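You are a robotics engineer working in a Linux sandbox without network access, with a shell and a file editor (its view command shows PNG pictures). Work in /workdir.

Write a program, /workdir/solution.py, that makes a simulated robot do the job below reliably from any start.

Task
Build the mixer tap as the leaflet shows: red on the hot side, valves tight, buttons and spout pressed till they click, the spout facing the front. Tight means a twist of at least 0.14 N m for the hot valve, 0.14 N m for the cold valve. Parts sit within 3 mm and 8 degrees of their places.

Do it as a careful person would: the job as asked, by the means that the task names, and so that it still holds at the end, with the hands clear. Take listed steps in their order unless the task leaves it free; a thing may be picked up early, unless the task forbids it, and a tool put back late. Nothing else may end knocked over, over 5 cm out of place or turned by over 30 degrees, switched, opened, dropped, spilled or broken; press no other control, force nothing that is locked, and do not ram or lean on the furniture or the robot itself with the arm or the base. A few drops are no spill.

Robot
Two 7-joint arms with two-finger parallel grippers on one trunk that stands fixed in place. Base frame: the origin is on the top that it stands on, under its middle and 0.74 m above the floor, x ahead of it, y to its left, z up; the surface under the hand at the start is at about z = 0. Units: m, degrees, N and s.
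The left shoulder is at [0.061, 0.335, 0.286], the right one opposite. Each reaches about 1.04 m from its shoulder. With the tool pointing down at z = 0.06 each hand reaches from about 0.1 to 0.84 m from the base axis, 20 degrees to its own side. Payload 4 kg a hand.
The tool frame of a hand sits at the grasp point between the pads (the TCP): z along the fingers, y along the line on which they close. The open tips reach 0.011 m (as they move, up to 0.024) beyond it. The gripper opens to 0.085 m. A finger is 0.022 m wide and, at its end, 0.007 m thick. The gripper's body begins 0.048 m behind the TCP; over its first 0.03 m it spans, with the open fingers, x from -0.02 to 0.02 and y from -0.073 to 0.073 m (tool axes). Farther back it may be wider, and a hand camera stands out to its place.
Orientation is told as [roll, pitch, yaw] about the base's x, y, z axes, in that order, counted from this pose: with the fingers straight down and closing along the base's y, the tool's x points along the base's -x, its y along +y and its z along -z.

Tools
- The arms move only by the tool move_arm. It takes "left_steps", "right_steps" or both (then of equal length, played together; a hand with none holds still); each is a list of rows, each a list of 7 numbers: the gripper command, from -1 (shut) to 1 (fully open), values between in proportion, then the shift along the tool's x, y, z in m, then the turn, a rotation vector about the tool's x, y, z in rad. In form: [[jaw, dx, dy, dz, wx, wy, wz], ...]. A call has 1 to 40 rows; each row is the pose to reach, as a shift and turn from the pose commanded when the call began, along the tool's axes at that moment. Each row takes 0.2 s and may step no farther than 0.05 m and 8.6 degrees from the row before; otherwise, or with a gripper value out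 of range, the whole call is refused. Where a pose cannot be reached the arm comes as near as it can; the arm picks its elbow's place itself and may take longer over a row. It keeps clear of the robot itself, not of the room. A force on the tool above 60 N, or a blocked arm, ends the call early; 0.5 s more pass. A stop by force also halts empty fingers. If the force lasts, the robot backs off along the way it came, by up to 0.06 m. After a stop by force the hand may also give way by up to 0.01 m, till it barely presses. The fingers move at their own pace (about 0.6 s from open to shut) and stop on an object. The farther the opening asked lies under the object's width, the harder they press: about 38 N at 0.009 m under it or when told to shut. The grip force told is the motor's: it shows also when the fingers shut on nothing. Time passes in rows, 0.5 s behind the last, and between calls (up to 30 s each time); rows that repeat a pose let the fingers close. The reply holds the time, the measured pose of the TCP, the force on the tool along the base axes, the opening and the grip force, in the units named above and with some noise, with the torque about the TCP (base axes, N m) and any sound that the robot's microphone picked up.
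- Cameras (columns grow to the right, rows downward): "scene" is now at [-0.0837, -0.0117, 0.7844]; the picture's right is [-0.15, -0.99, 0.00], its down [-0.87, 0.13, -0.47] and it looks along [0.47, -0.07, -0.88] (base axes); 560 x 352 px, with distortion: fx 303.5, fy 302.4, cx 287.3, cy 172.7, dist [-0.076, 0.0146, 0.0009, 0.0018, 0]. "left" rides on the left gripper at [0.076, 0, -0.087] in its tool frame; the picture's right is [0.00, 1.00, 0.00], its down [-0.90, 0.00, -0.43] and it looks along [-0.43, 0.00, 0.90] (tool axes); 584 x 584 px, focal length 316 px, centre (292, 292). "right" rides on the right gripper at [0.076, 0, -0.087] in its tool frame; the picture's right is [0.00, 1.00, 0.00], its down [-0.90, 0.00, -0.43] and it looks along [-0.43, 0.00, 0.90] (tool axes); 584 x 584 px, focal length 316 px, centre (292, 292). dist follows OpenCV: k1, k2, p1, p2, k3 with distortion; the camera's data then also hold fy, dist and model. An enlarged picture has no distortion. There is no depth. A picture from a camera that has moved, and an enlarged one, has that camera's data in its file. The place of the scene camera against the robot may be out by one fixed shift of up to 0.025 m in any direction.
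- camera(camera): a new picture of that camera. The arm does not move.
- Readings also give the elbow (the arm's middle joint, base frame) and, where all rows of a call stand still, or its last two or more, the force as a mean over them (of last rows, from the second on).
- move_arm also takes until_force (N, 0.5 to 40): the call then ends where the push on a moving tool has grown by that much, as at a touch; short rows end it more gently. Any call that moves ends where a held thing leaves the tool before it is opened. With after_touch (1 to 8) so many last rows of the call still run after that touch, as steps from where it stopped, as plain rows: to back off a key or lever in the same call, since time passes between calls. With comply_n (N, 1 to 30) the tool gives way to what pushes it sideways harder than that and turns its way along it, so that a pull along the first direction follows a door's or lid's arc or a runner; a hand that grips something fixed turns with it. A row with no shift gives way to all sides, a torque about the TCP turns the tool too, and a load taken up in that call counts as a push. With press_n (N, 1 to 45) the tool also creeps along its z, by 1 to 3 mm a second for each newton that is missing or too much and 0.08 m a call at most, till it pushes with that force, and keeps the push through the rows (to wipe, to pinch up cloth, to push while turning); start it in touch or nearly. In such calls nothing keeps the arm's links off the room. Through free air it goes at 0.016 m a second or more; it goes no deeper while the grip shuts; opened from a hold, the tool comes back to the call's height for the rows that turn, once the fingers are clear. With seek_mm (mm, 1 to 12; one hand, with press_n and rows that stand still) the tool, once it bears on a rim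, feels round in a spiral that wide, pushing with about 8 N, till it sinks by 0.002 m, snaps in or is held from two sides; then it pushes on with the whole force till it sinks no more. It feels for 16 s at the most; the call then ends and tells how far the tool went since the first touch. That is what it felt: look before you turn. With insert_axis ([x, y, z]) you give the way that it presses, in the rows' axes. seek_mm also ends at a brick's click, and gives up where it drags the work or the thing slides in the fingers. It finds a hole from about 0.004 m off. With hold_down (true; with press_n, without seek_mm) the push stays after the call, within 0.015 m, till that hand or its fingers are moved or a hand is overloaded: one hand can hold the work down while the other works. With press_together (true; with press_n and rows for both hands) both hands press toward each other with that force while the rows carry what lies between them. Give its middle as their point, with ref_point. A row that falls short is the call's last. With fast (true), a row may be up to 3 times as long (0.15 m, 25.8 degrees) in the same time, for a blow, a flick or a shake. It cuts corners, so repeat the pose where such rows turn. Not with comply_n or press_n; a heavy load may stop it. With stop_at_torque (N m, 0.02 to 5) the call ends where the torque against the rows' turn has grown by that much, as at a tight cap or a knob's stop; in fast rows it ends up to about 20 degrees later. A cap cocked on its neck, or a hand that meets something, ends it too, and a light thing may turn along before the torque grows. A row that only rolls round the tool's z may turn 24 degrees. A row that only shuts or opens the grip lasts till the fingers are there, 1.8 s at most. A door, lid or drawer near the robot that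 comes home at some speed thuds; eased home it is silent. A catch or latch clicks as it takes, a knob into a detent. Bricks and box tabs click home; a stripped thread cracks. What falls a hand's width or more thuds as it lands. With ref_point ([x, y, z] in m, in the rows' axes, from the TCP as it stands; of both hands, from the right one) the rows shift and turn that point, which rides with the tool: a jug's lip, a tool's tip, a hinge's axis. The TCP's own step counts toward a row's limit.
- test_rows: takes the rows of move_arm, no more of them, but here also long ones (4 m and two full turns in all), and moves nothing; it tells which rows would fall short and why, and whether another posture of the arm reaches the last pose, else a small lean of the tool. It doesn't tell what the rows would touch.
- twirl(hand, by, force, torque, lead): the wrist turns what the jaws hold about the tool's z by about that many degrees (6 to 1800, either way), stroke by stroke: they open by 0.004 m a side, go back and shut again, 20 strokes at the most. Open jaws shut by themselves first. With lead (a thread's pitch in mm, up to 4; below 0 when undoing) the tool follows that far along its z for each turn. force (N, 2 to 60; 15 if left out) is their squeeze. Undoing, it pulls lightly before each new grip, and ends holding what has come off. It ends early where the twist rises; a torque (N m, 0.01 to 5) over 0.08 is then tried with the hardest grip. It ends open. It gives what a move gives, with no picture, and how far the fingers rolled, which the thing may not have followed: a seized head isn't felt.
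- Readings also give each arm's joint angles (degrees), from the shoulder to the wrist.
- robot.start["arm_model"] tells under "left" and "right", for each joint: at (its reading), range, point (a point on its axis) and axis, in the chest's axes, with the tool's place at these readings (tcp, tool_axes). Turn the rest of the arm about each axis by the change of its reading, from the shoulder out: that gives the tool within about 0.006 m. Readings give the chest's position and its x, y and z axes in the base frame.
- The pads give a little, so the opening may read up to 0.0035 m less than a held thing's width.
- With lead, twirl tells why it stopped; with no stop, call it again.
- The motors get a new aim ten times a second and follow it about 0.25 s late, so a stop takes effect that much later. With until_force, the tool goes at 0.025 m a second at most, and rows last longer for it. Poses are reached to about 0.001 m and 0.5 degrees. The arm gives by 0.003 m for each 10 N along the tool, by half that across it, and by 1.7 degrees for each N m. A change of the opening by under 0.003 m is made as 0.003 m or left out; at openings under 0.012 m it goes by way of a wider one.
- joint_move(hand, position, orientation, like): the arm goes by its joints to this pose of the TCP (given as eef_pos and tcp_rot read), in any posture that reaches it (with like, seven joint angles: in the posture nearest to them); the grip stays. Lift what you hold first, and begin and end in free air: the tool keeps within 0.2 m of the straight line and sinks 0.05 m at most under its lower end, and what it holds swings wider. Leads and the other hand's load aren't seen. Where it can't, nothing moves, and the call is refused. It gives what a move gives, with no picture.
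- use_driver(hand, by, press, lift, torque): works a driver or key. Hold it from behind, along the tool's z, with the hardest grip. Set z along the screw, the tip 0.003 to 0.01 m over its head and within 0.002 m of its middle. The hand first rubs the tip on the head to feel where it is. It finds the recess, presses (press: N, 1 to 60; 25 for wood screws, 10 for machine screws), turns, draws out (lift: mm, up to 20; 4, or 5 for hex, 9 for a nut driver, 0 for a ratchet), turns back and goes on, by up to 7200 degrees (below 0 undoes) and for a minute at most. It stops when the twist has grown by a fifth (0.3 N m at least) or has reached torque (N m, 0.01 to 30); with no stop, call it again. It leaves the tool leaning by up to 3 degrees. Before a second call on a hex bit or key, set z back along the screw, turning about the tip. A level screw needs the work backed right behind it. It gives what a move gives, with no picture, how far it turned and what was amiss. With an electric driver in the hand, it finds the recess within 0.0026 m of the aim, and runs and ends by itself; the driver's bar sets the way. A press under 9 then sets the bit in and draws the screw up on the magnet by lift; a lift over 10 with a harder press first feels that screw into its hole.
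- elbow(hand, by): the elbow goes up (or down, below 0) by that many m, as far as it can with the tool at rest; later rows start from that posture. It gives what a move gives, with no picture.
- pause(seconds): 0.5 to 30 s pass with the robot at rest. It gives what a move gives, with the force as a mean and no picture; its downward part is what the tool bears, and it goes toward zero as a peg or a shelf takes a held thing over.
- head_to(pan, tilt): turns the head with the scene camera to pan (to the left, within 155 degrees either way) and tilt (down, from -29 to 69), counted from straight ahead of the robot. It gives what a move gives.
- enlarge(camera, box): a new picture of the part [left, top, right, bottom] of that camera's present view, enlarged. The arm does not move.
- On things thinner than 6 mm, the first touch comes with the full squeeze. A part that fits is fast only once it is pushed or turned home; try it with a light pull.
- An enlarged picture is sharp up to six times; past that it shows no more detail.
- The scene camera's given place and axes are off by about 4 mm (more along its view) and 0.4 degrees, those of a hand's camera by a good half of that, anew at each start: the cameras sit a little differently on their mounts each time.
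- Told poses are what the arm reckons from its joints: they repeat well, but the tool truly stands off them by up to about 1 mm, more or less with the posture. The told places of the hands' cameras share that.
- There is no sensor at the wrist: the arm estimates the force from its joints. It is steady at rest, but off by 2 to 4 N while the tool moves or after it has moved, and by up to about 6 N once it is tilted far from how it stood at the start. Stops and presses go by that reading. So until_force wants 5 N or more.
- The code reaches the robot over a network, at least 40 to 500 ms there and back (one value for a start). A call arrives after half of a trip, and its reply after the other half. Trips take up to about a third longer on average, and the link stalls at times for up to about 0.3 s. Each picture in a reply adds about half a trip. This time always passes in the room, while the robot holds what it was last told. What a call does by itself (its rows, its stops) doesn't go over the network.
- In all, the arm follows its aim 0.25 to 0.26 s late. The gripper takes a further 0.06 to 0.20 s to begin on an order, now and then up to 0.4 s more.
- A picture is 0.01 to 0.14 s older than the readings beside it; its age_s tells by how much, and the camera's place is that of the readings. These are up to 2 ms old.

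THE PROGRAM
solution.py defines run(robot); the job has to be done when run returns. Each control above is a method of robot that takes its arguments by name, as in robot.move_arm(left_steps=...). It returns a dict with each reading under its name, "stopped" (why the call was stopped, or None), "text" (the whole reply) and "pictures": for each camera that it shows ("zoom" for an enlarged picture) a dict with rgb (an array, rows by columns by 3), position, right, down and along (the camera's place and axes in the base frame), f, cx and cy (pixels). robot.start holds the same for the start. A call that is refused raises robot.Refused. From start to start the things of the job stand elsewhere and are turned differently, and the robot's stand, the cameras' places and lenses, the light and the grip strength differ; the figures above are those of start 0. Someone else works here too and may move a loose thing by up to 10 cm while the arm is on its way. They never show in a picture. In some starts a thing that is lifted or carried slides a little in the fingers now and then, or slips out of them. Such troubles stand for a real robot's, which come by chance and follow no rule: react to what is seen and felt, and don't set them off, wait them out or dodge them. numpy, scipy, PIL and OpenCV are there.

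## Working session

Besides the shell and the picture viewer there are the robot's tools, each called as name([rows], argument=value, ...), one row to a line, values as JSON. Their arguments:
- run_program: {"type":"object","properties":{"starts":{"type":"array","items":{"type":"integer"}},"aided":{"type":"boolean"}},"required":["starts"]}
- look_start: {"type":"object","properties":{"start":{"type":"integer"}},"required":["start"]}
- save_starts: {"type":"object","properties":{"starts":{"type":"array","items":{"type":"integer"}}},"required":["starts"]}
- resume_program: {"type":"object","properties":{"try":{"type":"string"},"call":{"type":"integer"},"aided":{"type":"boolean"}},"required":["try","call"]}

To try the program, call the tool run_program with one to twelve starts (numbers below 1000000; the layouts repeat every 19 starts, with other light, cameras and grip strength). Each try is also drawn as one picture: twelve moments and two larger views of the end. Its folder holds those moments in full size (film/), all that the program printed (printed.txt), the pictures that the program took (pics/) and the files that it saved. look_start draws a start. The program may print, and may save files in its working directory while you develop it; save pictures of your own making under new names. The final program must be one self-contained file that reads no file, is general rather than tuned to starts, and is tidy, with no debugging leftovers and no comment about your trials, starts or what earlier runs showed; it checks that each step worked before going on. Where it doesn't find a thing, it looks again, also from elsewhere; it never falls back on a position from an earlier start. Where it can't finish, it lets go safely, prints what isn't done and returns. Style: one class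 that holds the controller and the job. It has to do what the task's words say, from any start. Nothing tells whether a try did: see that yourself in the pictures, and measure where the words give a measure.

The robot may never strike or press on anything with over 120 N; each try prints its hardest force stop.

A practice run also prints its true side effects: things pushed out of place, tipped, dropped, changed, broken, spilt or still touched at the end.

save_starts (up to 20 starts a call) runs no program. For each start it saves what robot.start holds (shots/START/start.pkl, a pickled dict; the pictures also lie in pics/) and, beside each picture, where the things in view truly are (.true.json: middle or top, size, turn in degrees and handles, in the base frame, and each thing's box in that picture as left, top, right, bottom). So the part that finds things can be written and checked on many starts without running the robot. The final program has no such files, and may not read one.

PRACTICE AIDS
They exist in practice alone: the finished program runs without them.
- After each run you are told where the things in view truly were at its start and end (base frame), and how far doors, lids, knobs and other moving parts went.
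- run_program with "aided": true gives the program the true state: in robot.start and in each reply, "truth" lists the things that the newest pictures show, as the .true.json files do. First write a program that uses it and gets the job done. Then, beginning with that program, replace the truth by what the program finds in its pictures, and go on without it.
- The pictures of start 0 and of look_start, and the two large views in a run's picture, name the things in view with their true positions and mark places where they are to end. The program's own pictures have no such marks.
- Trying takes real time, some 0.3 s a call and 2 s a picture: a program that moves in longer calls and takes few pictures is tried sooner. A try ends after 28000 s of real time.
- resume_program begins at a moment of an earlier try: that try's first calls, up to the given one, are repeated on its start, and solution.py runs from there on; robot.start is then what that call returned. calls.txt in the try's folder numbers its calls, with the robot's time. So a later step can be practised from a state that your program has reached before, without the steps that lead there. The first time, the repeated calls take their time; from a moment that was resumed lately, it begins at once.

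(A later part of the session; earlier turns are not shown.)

```bash
cd /workdir && sed -n 1,300p src/p5.py
```

```text
    # ---- finding the parts

    def sightings(self, kind, view, point, reach, lifts, aloft=False, most_tilt=180):
        """The likeliest poses of a part near a point of a view, with their scores.

        The part is tried at these lifts over the floor or, if aloft, over the point.
        """
        rests = kind.rests[tilt_of(kind.rests) <= most_tilt]
        poses = shift(*point - self.bench[:3, 3]) @ self.bench @ rests @ shift(*-kind.shape.middle)
        hulls, ray = moved(poses, kind.shape.hull), view.camera[:3, 3] - point
        rises = np.add.outer(lifts, (self.floor(hulls) - hulls[..., 2]).max(1) * (not aloft))
        poses = np.tile(poses, (len(lifts), 1, 1))
        poses[:, :3, 3] += np.outer(rises, ray / max(ray[2], 0.3 * norm(ray)))
        near = cropped(view, point, kind.size + reach, kind.cell)
        poses, scores = slide_over(kind.shape, near, poses, reach, not aloft)
        return varied_best(poses, scores * (1 + favour(poses)), 4)

    def mere_fitting(self, kind, pose, view):
        """Whether a find is only an empty rest or seat. Their rims look much like parts, but lack their colour."""
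        on_rest = norm((moved(self.bench, RESTS) - middle_of(kind, pose))[:, :2], axis=1).min() < 0.008
        return (kind.name == 'washer' or on_rest and kind.name != 'valve') and not tint_of(kind, pose, view)

    def missing(self, kind):
        return len(sides_of(kind)) - sum(part.kind is kind for part in self.parts)

    def leads_for(self, kind, view):
        """Parts of one kind that a view may show, each with the evidence for it."""
        spots, crowd = busy_spots(view, min(kind.size, 0.06))
        x, y, _ = moved(inv(self.bench), spots).T
        on_leaflet = (x > LEAFLET_FOOT + 0.02) & (abs(y - self.leaflet) < LEAFLET_WIDTH / 2 + 0.03)
        on_robot = cylinder_gaps(spots, TRUNK) < 0.04
        crowd *= (abs(y) < SIDE_WALL) & (x > FRONT_EDGE) & (x < BACK_WALL) & ~on_leaflet & ~on_robot
        leads = [(*self.sightings(kind, view, spots[i], kind.size, (0.002,)), crowd[i])
                 for i in np.argsort(-crowd)[:int(0.4 / kind.size) + 2] if crowd[i]]
        for guesses, _, clutter in sorted(leads, key=lambda lead: -lead[1][0] - 0.2 * lead[2])[:7]:
            near = cropped(view, middle_of(kind, guesses[0]), kind.size + 0.01, kind.cell / 2)
            pose, seen = best_fit(kind, [near], guesses, 0.0005, 0.05, (1.6, 1.1, 0.8), self.floor)
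            tried = any(lead.kind is kind and norm(middle_of(kind, lead.pose) - middle_of(kind, pose)) < 0.012
                        for lead in self.false_leads)
            if not tried and not self.mere_fitting(kind, pose, near):
                yield make_part(kind, pose, tint_of(kind, pose, near), (seen + 0.15 * clutter - 0.26) * np.sqrt(kind.size))

    def search(self, view, *bars):
        """Adds the parts that a view shows to the known ones, in one round for each bar on the evidence."""
        blank_out(view, self.things()[len(POSTS):])
        for bar in bars:
            leads = [lead for kind in KINDS if self.missing(kind) for lead in self.leads_for(kind, view)]
            for part in sorted(leads, key=lambda lead: -lead.evidence):
                unclaimed = sample(view.rgb, project(view, moved(part.pose, part.kind.shape.hull)))[:, 3].mean()
                if part.evidence > bar and unclaimed > 0.5 and self.missing(part.kind):
                    self.parts.append(part)
                    blank_out(view, solids_of(part))

    def survey(self):
        """Finds all loose parts anew, with the scene camera."""
        self.park(*HANDS)
        corners = [(x, y, 0.02) for x in (-0.3, BACK_WALL) for y in (-SIDE_WALL, SIDE_WALL)]
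        view = self.scene_view(moved(self.bench, np.array(corners)))
        self.parts = [part for part in self.parts if part.step]
        blank_out(view, moved_cylinders(self.bench, BOSS_POSTS))
        self.search(view, CLEAR, 0)
        self.lost_track = False

    def part_for(self, step):
        """The loose part that a step needs. Where the scene camera misses it or misleads, the hands look for it."""
        def candidates():
            return [part for part in self.parts
                    if part.kind is step.kind and not part.step and part.tint in (step.tint, None)]

        if self.lost_track or not candidates():
            self.survey()
            if step.tries % 3 == 0:
                self.parts = [part for part in self.parts
                              if part.kind is not step.kind or part.step or part.evidence > CLEAR]
        for x, y in product((0.05, -0.15, 0.22), (0.12, -0.12, 0.4, -0.4)):
            if not candidates():
                point = moved(self.bench, np.array([x, y, 0.02]))[0]
                self.work_with(self.hand_near(point))
                with suppress(RuntimeError):
                    self.aim_at(point, 0.12)
                    self.search(self.close_up(point, 0.17), CLEAR)
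        if not candidates():
            self.false_leads.clear()
            self.parts.append(make_part(step.kind, HERE))
            self.presume_seated(self.parts[-1], step)
            raise RuntimeError('it is nowhere to be seen')
        place = (self.bench @ step.place)[:3, 3]
        return min(candidates(), key=lambda part: norm(part.pose[:3, 3] - place) + (part.tint != step.tint))

    def pose_in(self, part, view, reach):
        """The pose of a part in a close view, within reach of where it was thought to be, and its support."""
        kind, step, middle = part.kind, part.step, middle_of(part.kind, part.pose)
        if step and step.captive:
            place = self.bench @ shift(z=-kind.travel * step.fast) @ step.place
            return captive_fit(step.captive, kind, view, place, heading_of(inv(place) @ part.pose))
        guesses, _ = self.sightings(kind, view, middle, reach, (0, 0.005, 0.01), part.pose[2, 3] > 0.04,
                                    50 if step else 180)
        if step:
            seated = self.bench @ step.place @ turn('z', np.arange(0, kind.period, 5))
            near = cropped(view, middle, kind.size + reach, kind.cell)
            guesses = [*guesses, seated[slide_over(kind.shape, near, seated, 0.003, False)[1].argmax()]]
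        return best_fit(kind, [view], [part.pose, *guesses], 0.004, 0.2, floor=None if step else self.floor)

    def locate(self, part):
        """Corrects the pose of a part with the hand camera, from where it is or else from elsewhere."""
        kind, step, tried = part.kind, part.step, []
        captive = step and step.captive
        reach = 0.012 if part.views or step else 0.03
        middle, radius = middle_of(kind, part.pose), kind.size + reach
        for look in range(3):
            if look:
                self.aim_at(middle, radius, tried)
            if self.box_round(middle, radius) is None:
                continue
            view = cropped(self.close_up(middle, radius), middle, radius, kind.cell / 3)
            tried.append(view)
            pose, seen = self.pose_in(part, view, reach)
            expected = captive or part.views and not look
            if seen < CONVINCING * (0.7 if expected else 1) or self.mere_fitting(kind, pose, view):
                continue
            views = [*part.views.get(self.hand, [])[-2:], view]
            if len(views) > 1 and not captive:
                common, common_seen = best_fit(kind, views, [part.pose, pose], 0.004, 0.2,
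                                               floor=None if step else self.floor)
                pose, views = (common, views) if common_seen > 0.75 * seen else (pose, [view])
            part.pose, part.tint, part.views[self.hand] = pose, tint_of(kind, pose, view) or part.tint, views
            return
        self.forget(part)
        raise RuntimeError('it is not where it was expected')

    def unseat(self, part):
        """Takes a part to be loose again, unless it has clicked in or is held by one that has."""
        step = part.step
        if step and not (step.fast and (step.captive or part.kind.fastening == 'snap')):
            step.part = part.step = None

    def forget(self, part):
        self.unseat(part)
        if not part.step:
            self.parts = [other for other in self.parts if other is not part]
            self.false_leads.append(part)
            self.lost_track = True

    def check_hold(self):
        """Looks at how the part lies in the fingers. Tells how far that is from what was thought.

        The spout is too large for the hand's picture, so the scene camera looks at it as well.
        """
        held, tool = self.held, self.tool()
        kind, before = held.part.kind, tool @ held.in_hand
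        middle, radius = middle_of(kind, before), kind.size + 0.015
        views = [self.close_up(middle, radius)]
        if kind.name == 'spout':
            views.append(self.scene_view(middle + radius * CIRCLE))
        slid = slid_poses(kind, before, tool @ shift(z=tip_reach(self.opening()) - 0.005))
        slid, _ = varied_best(*slide_over(kind.shape, cropped(views[-1], middle, radius, kind.cell), slid, 0.006, False), 4)
        views = [cropped(view, middle, radius, kind.cell / 3) for view in views]
        fits = [fit(kind.shape, views, tool @ held.as_taken, [0.0007, 0.0007, 0.002, 0.05, 0.05, 0.05])]
        fits += [fit(kind.shape, views, guess, [0.002, 0.002, 0.003, 0.07, 0.07, 0.1]) for guess in slid]
        pose, supports = max(fits, key=lambda result: np.mean(result[1]) + 0.07 * (result is fits[0]))
        held.in_sight = max(supports) > 0.8 * CONVINCING
        if held.in_sight:
            held.in_hand = inv(tool) @ pose
            held.part.tint = tint_of(kind, pose, views[0]) or held.part.tint
            if pose is not fits[0][0]:
                held.as_taken = held.in_hand
        return norm(moved(before, kind.shape.hull) - moved(tool @ held.in_hand, kind.shape.hull), axis=1).max()

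    def check_place(self, step):
        """Looks at the place for a step. Tells by what shift the tap is off, and takes that into account."""
        place = self.bench @ step.axis
        middle = moved(place, step.kind.place.middle)[0]
        if self.box_round(middle, 0.04) is None:
            return HERE
        view = cropped(self.close_up(middle, 0.04), middle, 0.04, 0.00025)
        if step.below and self.mere_fitting(step.below.kind, step.below.part.pose, view):
            self.put_back()
            step.below.done = False
            raise RuntimeError('the washer does not show on its seat')
        pose, (seen,) = fit(step.kind.place, [view], place, [0.002, 0.002, 0.0002, 1e-6, 1e-6, 1e-6])
        offset = shift(*(pose - place)[:2, 3]) if seen >= CONVINCING else HERE
        self.bench = self.bench_for[self.hand] = offset @ self.bench
        return offset

    # ---- taking and setting down

    def ways_to_put(self, hand, part, goals, in_hand, width, gap, least=0.0001):
        """The goals (in the bench frame) at which a hand can set a part down and leave it.

        Gives these goals and the tool's pose as it hovers over each, with joint angles and strain.
        """
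        goals = self.bench @ goals
        ends = goals @ inv(in_hand)
        hovers = ends.copy()
        hovers[:, :2, 3] -= 0.035 * ends[:, :2, 0]
        hovers[:, 2, 3] += HOVER - moved(goals, part.kind.shape.hull)[..., 2].min(1)
        stations = [(hovers, width), (ends @ shift(z=-part.kind.stand_off), width + gap), (ends, width + gap),
                    (ends, width)]
        index, joints, strain = self.workable(hand, stations, part, least)
        return goals[index], hovers[index], joints, strain

    def plan_grasp(self, part, pose, goals, holds, hurried=False):
        """The handiest grasp of a part at this pose with which it can be set down at one of the goals, or None."""
        spun = pose @ turn('z', np.arange(0, 360, part.kind.period))
        near, best = self.hand_near(pose[:3, 3]), None
        options = [(grip.cost + 60 * (hand != near) + 40 * GAPS.index(gap), grip, hand, gap)
                   for grip, hand, gap in product(holds, HANDS, GAPS)]
        for cost, grip, hand, gap in sorted(options, key=lambda option: option[0]):
            if best and (hurried or cost + 20 > best.cost):
                break
            grasps, opening = spun @ grip.tool, grip.width + gap
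            stations = [(grasps @ shift(z=-part.kind.stand_off), opening), (shift(z=0.05) @ grasps, grip.width),
                        (grasps @ shift(z=-0.015), opening), (grasps, opening), (grasps, grip.width)]
            index, joints, strain = self.workable(hand, stations, part)
            if not len(index):
                continue
            _, _, ends, end_strain = self.ways_to_put(hand, part, goals, inv(grip.tool), grip.width, GAPS[-1])
            if not len(ends):
                continue
            strain = strain + (0.3 * abs(joints[:, None] - ends).max(2) + end_strain).min(1)
            cost += (strain + 0.4 * abs(joints - self.joints(hand)).max(1)).min()
            if not best or cost < best.cost:
                best = Record(cost=cost, hand=hand, grip=grip, opening=opening, goals=goals,
                              grasps=grasps[index], joints=joints, strain=strain)
        return best

    def plan_for(self, part, goals, holds):
        """A grasp that leads to one of the goals, or else to a resting place from which one does."""
        plan = self.plan_grasp(part, part.pose, goals, holds)
        if plan or part.step or not part.views:
            return plan
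        for places in self.resting_places(part):
            if self.plan_grasp(part, part.pose, places, holds + part.kind.rough_grips, True):
                useful = [bool(self.plan_grasp(part, self.bench @ place, goals, holds, True)) for place in places]
                plan = self.plan_grasp(part, part.pose, places[useful], holds + part.kind.rough_grips)
                if plan:
                    return plan

    def take(self, part, goals, holds, tint=None):
        """Grasps a part so as to suit some goals, or else some resting places. Gives the ones it suits.

        One that does not stand upright is first seen from two sides by the hand that takes it.
        """
        kind = part.kind
        for _ in range(7):
            before = part.pose
            plan = self.plan_for(part, goals, holds) if part.views or tilt_of(before) < 10 else None
            if part.views and not plan:
                break
            self.work_with(plan.hand if plan else self.hand_near(before[:3, 3]))
            ready = plan and (tilt_of(before) < 10 or self.hand in part.views)
            if ready:
                self.set_jaws(plan.opening)
                grasp = plan.grasps[self.travel(plan.grasps @ shift(z=-kind.stand_off), plan.joints, 2 * plan.strain)]
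            else:
                self.aim_at(middle_of(kind, before), kind.size + 0.015)
            self.locate(part)
            if tint and part.tint not in (tint, None):
                raise RuntimeError('that is the one of the other colour')
            if ready:
                grasp = followed(kind, before, part.pose) @ grasp
                distance, angle = apart(self.tool() @ shift(z=kind.stand_off), grasp)
                if distance < 0.0025 and angle < 4:
                    self.grasp(part, grasp, plan.grip)
                    return plan.goals
        part.views = {}
        raise RuntimeError('there is no way to grasp it')

    def grasp(self, part, pose, grip):
        part.views, self.stand_off = {}, part.kind.stand_off
        if self.creep_up(pose, -pose[:3, 2], (0.016, 0.006, 0)):
            if apart(self.tool(), pose)[0] > 0.003:
                self.lost_track = True
                raise RuntimeError('the fingers met something')
            self.slide(shift(z=0.0008) @ self.tool())
        if not self.close_on(grip.width):
            self.set_jaws(grip.width + GAPS[0])
            raise RuntimeError('the fingers did not close on it')
        self.clicked &= bool(part.step)
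        in_hand = inv(self.tool()) @ part.pose
        self.held = Record(part=part, in_hand=in_hand, as_taken=in_hand, in_sight=False, gap=GAPS[-1],
                           taken_at=self.tool(), setbacks=0)

    def lift(self):
        start, part = self.tool(), self.held.part
        rise = self.headroom(part, start @ self.held.in_hand)
        if self.feel(shift(z=0.015) @ start, 12):
            self.let_go()
            self.forget(part)
            raise RuntimeError('it does not come up freely')
        self.slide(shift(z=rise) @ start, 0.02, rest=2)
        self.check_hold()

    def carry_to(self, goals):
        """Brings the held part over one of some goals, and gives that goal in the base frame."""
        held = self.held
        for _ in range(3):
            for held.gap in GAPS:
                ends, hovers, joints, strain = self.ways_to_put(self.hand, held.part, goals, held.in_hand,
```

```bash
cd /workdir && sed -n 301,600p src/p5.py
```

```text
                                                                self.opening(), held.gap, -0.004)
                if len(ends):
                    break
            else:
                raise RuntimeError('it cannot be set down as it is held')
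            best = self.travel(hovers, joints, strain)
            if self.check_hold() < 0.003:
                break
        return ends[best]

    def move_over(self, goal):
        """Brings the held part straight over a goal, at its present height."""
        self.slide(shift(z=self.gap_over(goal)) @ goal @ inv(self.held.in_hand), 0.02, rest=1)

    def lower(self, goal, *heights):
        """Lowers the held part by stages to these heights over a goal. Tells whether it touched."""
        return self.creep_up(goal @ inv(self.held.in_hand), (0, 0, 1), heights)

    def gap_over(self, goal):
        return (self.tool() @ self.held.in_hand - goal)[2, 3]

    def let_go(self):
        held, self.held = self.held, None
        held.part.pose = self.tool() @ held.in_hand
        self.set_jaws(min(self.opening() + held.gap, FULLY_OPEN))
        self.back_off()

    def back_off(self):
        distance, self.stand_off = self.stand_off, 0
        self.slide(self.tool() @ shift(z=-distance), 0.015, rest=1)

    def set_down(self, goals):
        goal = self.carry_to(goals)
        self.move_over(goal)
        self.lower(goal, 0.015, -0.004)
        self.let_go()

    def put_back(self):
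        """Lets the held part go where it was taken."""
        self.reach(shift(z=0.1) @ self.held.taken_at[None])
        self.creep_up(self.held.taken_at, (0, 0, 1), (0.015, 0.001))
        self.let_go()

    def resting_places(self, part):
        """For each tilt at which a part may be laid down, some goals on a free spot at either side."""
        kind = part.kind
        grid = np.mgrid[0.03:0.3:0.02, -0.48:0.49:0.02, 0.03:0.04].reshape(3, -1).T
        spots = moved(self.bench, grid)
        level = np.ptp(self.floor(spots[:, None] + (kind.size + 0.005) * CIRCLE), axis=1) == 0
        room = np.minimum(self.clearance(self.hand, spots[:, None] + [0, 0, 0.12], 0, part),
                          cylinder_gaps(spots, self.things(part)))
        merit = level * np.minimum(room, kind.size + 0.05) - 0.05 * abs(grid[:, 1])
        spots = [grid[np.argmax(merit - (side * grid[:, 1] < 0.1))] for side in (1, -1)]
        for tilt in kind.lays:
            goals = np.array([shift(*spot) @ turn('z', heading) @ turn('y', tilt) @ turn('z', spin)
                              @ shift(*-kind.shape.middle) for spot, heading, spin
                              in product(spots, range(0, 360, 45), (kind.spins[0], kind.spins[0] + 180))])
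            hulls = moved(self.bench @ goals, kind.shape.hull)
            goals[:, 2, 3] += (self.floor(hulls) - hulls[..., 2]).max(1)
            yield goals

    # ---- putting a part home

    def downward(self):
        return (-self.tool()[2, :3]).tolist()

    def insert(self, step):
        """Lowers the held part onto its place. Where it stands on a rim, it is lifted and tried a little aside."""
        kind, part = step.kind, self.held.part
        goal = self.carry_to(step.goals)
        goal = self.check_place(step) @ goal
        if self.tint_by_elimination(part) != step.tint:
            self.put_back()
            raise RuntimeError('its colour does not show it to be the right one')
        entry, aside = kind.entry - kind.home, unit(self.tool()[:3, 1] * [1, 1, 0])
        ahead = np.cross(aside, [0, 0, 1])
        self.move_over(goal)
        for hop, way in enumerate((0 * ahead, ahead, -ahead, aside, -aside, 2 * ahead, -2 * ahead)):
            aim, leeway = shift(*1.3 * kind.play * way) @ goal, kind.slack + 0.0005 + 0.0002 * hop
            if hop and self.feel(shift(z=0.005 + max(entry - self.gap_over(goal), 0)) @ self.tool(), 15):
                break
            if not self.lower(aim, entry + 0.012):
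                self.check_hold()
                if not self.held.in_sight:
                    raise RuntimeError('it is not to be seen well in the fingers')
                self.lower(aim, entry + 0.006, entry + 0.0015, -kind.overshoot)
            if self.gap_over(goal) > leeway:
                self.feel(shift(z=-min(kind.overshoot, 0.004) - self.gap_over(goal)) @ self.tool(), TOUCH + 2)
            if self.clicked or self.gap_over(goal) < leeway:
                step.part, step.fast, part.step = part, not kind.fastening, step
                return
        raise RuntimeError('it does not go onto its place')

    def tint_by_elimination(self, part):
        others = [other.tint for other in self.parts if other.kind is part.kind and other is not part]
        return part.tint or {'red': 'blue', 'blue': 'red'}.get(others[0] if others else None)

    def press(self):
        """Presses the held part till it clicks, or else shows by a light pull that it is fast."""
        for force in (20, 28, 36):
            if not self.clicked:
                self.play(np.zeros((10, 6)), press_n=force, insert_axis=self.downward())
        if not self.clicked:
            self.slide(shift(z=0.0005) @ self.tool(), rest=2)
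            if not self.feel(shift(z=0.006) @ self.tool()):
                self.unseat(self.held.part)
                raise RuntimeError('it does not click in')

    def tighten(self):
        """Screws the held valve down, till it has withstood two nips in a row."""
        held, self.held = self.held, None
        part, nips = held.part, 0
        part.pose, width = self.tool() @ held.in_hand, part.kind.grips[0].width
        for _ in range(7):
            self.jaws[self.hand] = width + 0.012
            if nips or self.call('twirl', hand=self.hand, by=1500, force=15, torque=0.2, lead=THREAD_PITCH)['stopped']:
                nips = nips + 1 if self.nip(width, 0 if nips else 60) else 0
            if nips == 2:
                part.pose = shift(z=-part.kind.travel) @ part.pose
                self.back_off()
                return
        raise RuntimeError('it does not come tight')

    def nip(self, width, back):
        """Turns the open hand back, then the valve onward with the hardest grip. Tells whether it withstood that."""
        roll = np.radians(np.eye(6)[5])
        self.play(np.outer([0, -1 / 3, -2 / 3, -1, -1], back * roll))
        gripped = self.close_on(width)
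        stopped = self.play(np.outer(np.arange(1.5, 61, 1.5), roll), stop_at_torque=TIGHT)
        self.set_jaws(width + 0.012)
        return gripped and 'torque' in (stopped or '')

    def askew(self, step):
        """By what angle a step's part was last seen to be turned from square."""
        return wrapped(heading_of(inv(self.bench) @ step.part.pose), step.kind.period) * step.kind.aligned

    def straighten(self, step):
        """Swivels a part on its place till it stands square with the body."""
        for _ in range(5):
            self.inspect(step)
            if abs(self.askew(step)) < 4:
                return
            self.take(step.part, step.goals, step.kind.seated_grips)
            axis, angle = inv(self.tool()) @ self.bench @ step.axis, -self.askew(step)
            angles = np.linspace(0, angle, int(abs(angle) / 5) + 2)[1:]
            self.play([as_step(axis @ turn('z', a) @ inv(axis)) for a in [*angles, angle]], stop_at_torque=1)
            self.let_go()
        raise RuntimeError('it does not stay turned the right way')

    def sits(self, step):
        """Whether a step's part was last seen on its place."""
        kind, offset = step.kind, inv(self.bench @ step.place) @ step.part.pose
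        aside = norm(middle_of(kind, turn('z', -heading_of(offset)) @ offset)[:2] - kind.shape.middle[:2])
        leeway = 1 if step.fast else 1.5
        return (aside < leeway * max(0.0025, 0.05 * kind.size) and tilt_of(offset) < leeway * 4.5
                and -kind.slack < offset[2, 3] + kind.travel < kind.slack + kind.travel * (not step.fast)
                and step.part.tint in (step.tint, None))

    def inspect(self, step, afresh=False):
        """Sees that a part sits on its place, in doubt from more sides."""
        part = step.part
        if afresh:
            self.work_with(self.hand_near(part.pose[:3, 3]))
            part.views = {}
        for look in range(3):
            if look or afresh:
                self.aim_at(middle_of(step.kind, part.pose), step.kind.size + 0.012, part.views.get(self.hand, ()))
            self.locate(part)
            if self.sits(step):
                return
        self.unseat(part)
        raise RuntimeError('it does not sit on its place')

    def presume_seated(self, part, step):
        """Takes a part to have fallen onto its place, till a look shows otherwise."""
        step.part, step.fast, part.step, part.pose = part, not step.kind.fastening, step, self.bench @ step.place

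    def fetch(self, step):
        """Takes up the part for a step. One that lies awkwardly is first laid down in a better way."""
        while not self.held:
            part = self.part_for(step)
            try:
                goals = self.take(part, step.goals, step.kind.grips, step.tint)
            except RuntimeError:
                part.failures += 1
                if part.failures > 1:
                    self.forget(part)
                raise
            self.lift()
            if goals is not step.goals:
                self.set_down(goals)
                step.turnovers += 1
                if step.turnovers % 3 == 0:
                    raise RuntimeError('it does not come to lie so that it can be fitted')

    def holds_squarely(self):
        """Whether the hand is on the valve's axis, with the pads on its flats."""
        tool = inv(self.held.in_hand)
        return tilt_of(tool) > 177 and norm(tool[:2, 3]) < 0.0015 and tool[2, 3] < 0.05

    def fasten(self, step):
        threaded = step.kind.fastening == 'thread'
        if self.held and (step.kind.aligned or threaded and not self.holds_squarely()):
            self.let_go()
        if not self.held:
            self.straighten(step)
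            self.take(step.part, step.goals, step.kind.seated_grips)
            if abs(self.askew(step)) > 5:
                raise RuntimeError('it does not stand square yet')
        self.tighten() if threaded else self.press()
        step.fast = True
        if step.kind.name == 'button':
            step.below.captive = CAPPED_HANDLE

    def install(self, step):
        """Does what is left to do of one step."""
        slipped, self.slipped = self.slipped, None
        if slipped and slipped.kind is step.kind and norm((slipped.pose - self.bench @ step.place)[:2, 3]) < 0.02:
            self.presume_seated(slipped, step)
        if not step.part:
            self.fetch(step)
            self.insert(step)
        elif not self.held:
            self.inspect(step, afresh=True)
        if not step.fast:
            self.fasten(step)
        if self.held:
            self.let_go()
        self.straighten(step)

    # ---- the whole job

    def recover(self):
        """After a setback, brings the working hand clear. A part that keeps failing is put back."""
        if self.held and self.held.part.step:
            self.let_go()
        elif self.held:
            self.held.setbacks += 1
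            if self.feel(shift(z=max(HOVER - (self.tool() @ self.held.in_hand)[2, 3], 0.001)) @ self.tool(), 15):
                self.let_go()
            elif self.held.setbacks > 1:
                self.put_back()
        elif self.stand_off:
            self.set_jaws(max(self.jaws[self.hand], min(self.opening() + GAPS[-1], FULLY_OPEN)))
            self.back_off()

    def attempt(self, title, action, *arguments):
        """Tries an action once. Tells whether it succeeded."""
        try:
            action(*arguments)
            return True
        except (RuntimeError, self.robot.Refused) as setback:
            print(f'{title}: {setback}')
            with suppress(RuntimeError, self.robot.Refused):
                self.recover()
            return False

    def persist(self, title, action, *arguments):
        return any(self.attempt(title, action, *arguments) for _ in range(4))

    def work_through(self, steps):
        """Takes up the first step that is not done, till all are or one keeps failing. Tells whether all are."""
        while not all(step.done for step in steps):
            step = next(step for step in steps if not step.done)
            step.tries += 1
            if step.tries > TRIES:
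                return False
            step.done = self.attempt(step.title, self.install, step)
        return True

    def clear_hands(self):
        if self.held:
            self.put_back()
        self.park(*HANDS)

    def build(self):
        if not self.persist('finding the bench', self.get_bearings):
            print('Not done: nothing is fitted, as the bench was not found.')
            return
        steps = make_steps(self.hot_side)
        if self.work_through(steps):
            for step in steps:
                step.done = step.kind.name != 'handle'
            self.work_through(steps)
        self.persist('clearing the hands', self.clear_hands)
        undone = [step.title for step in steps if not step.done]
        print(f'Not done: {", ".join(undone)}.' if undone else 'The tap is built.')


def run(robot):
    TapBuilder(robot).build()
```

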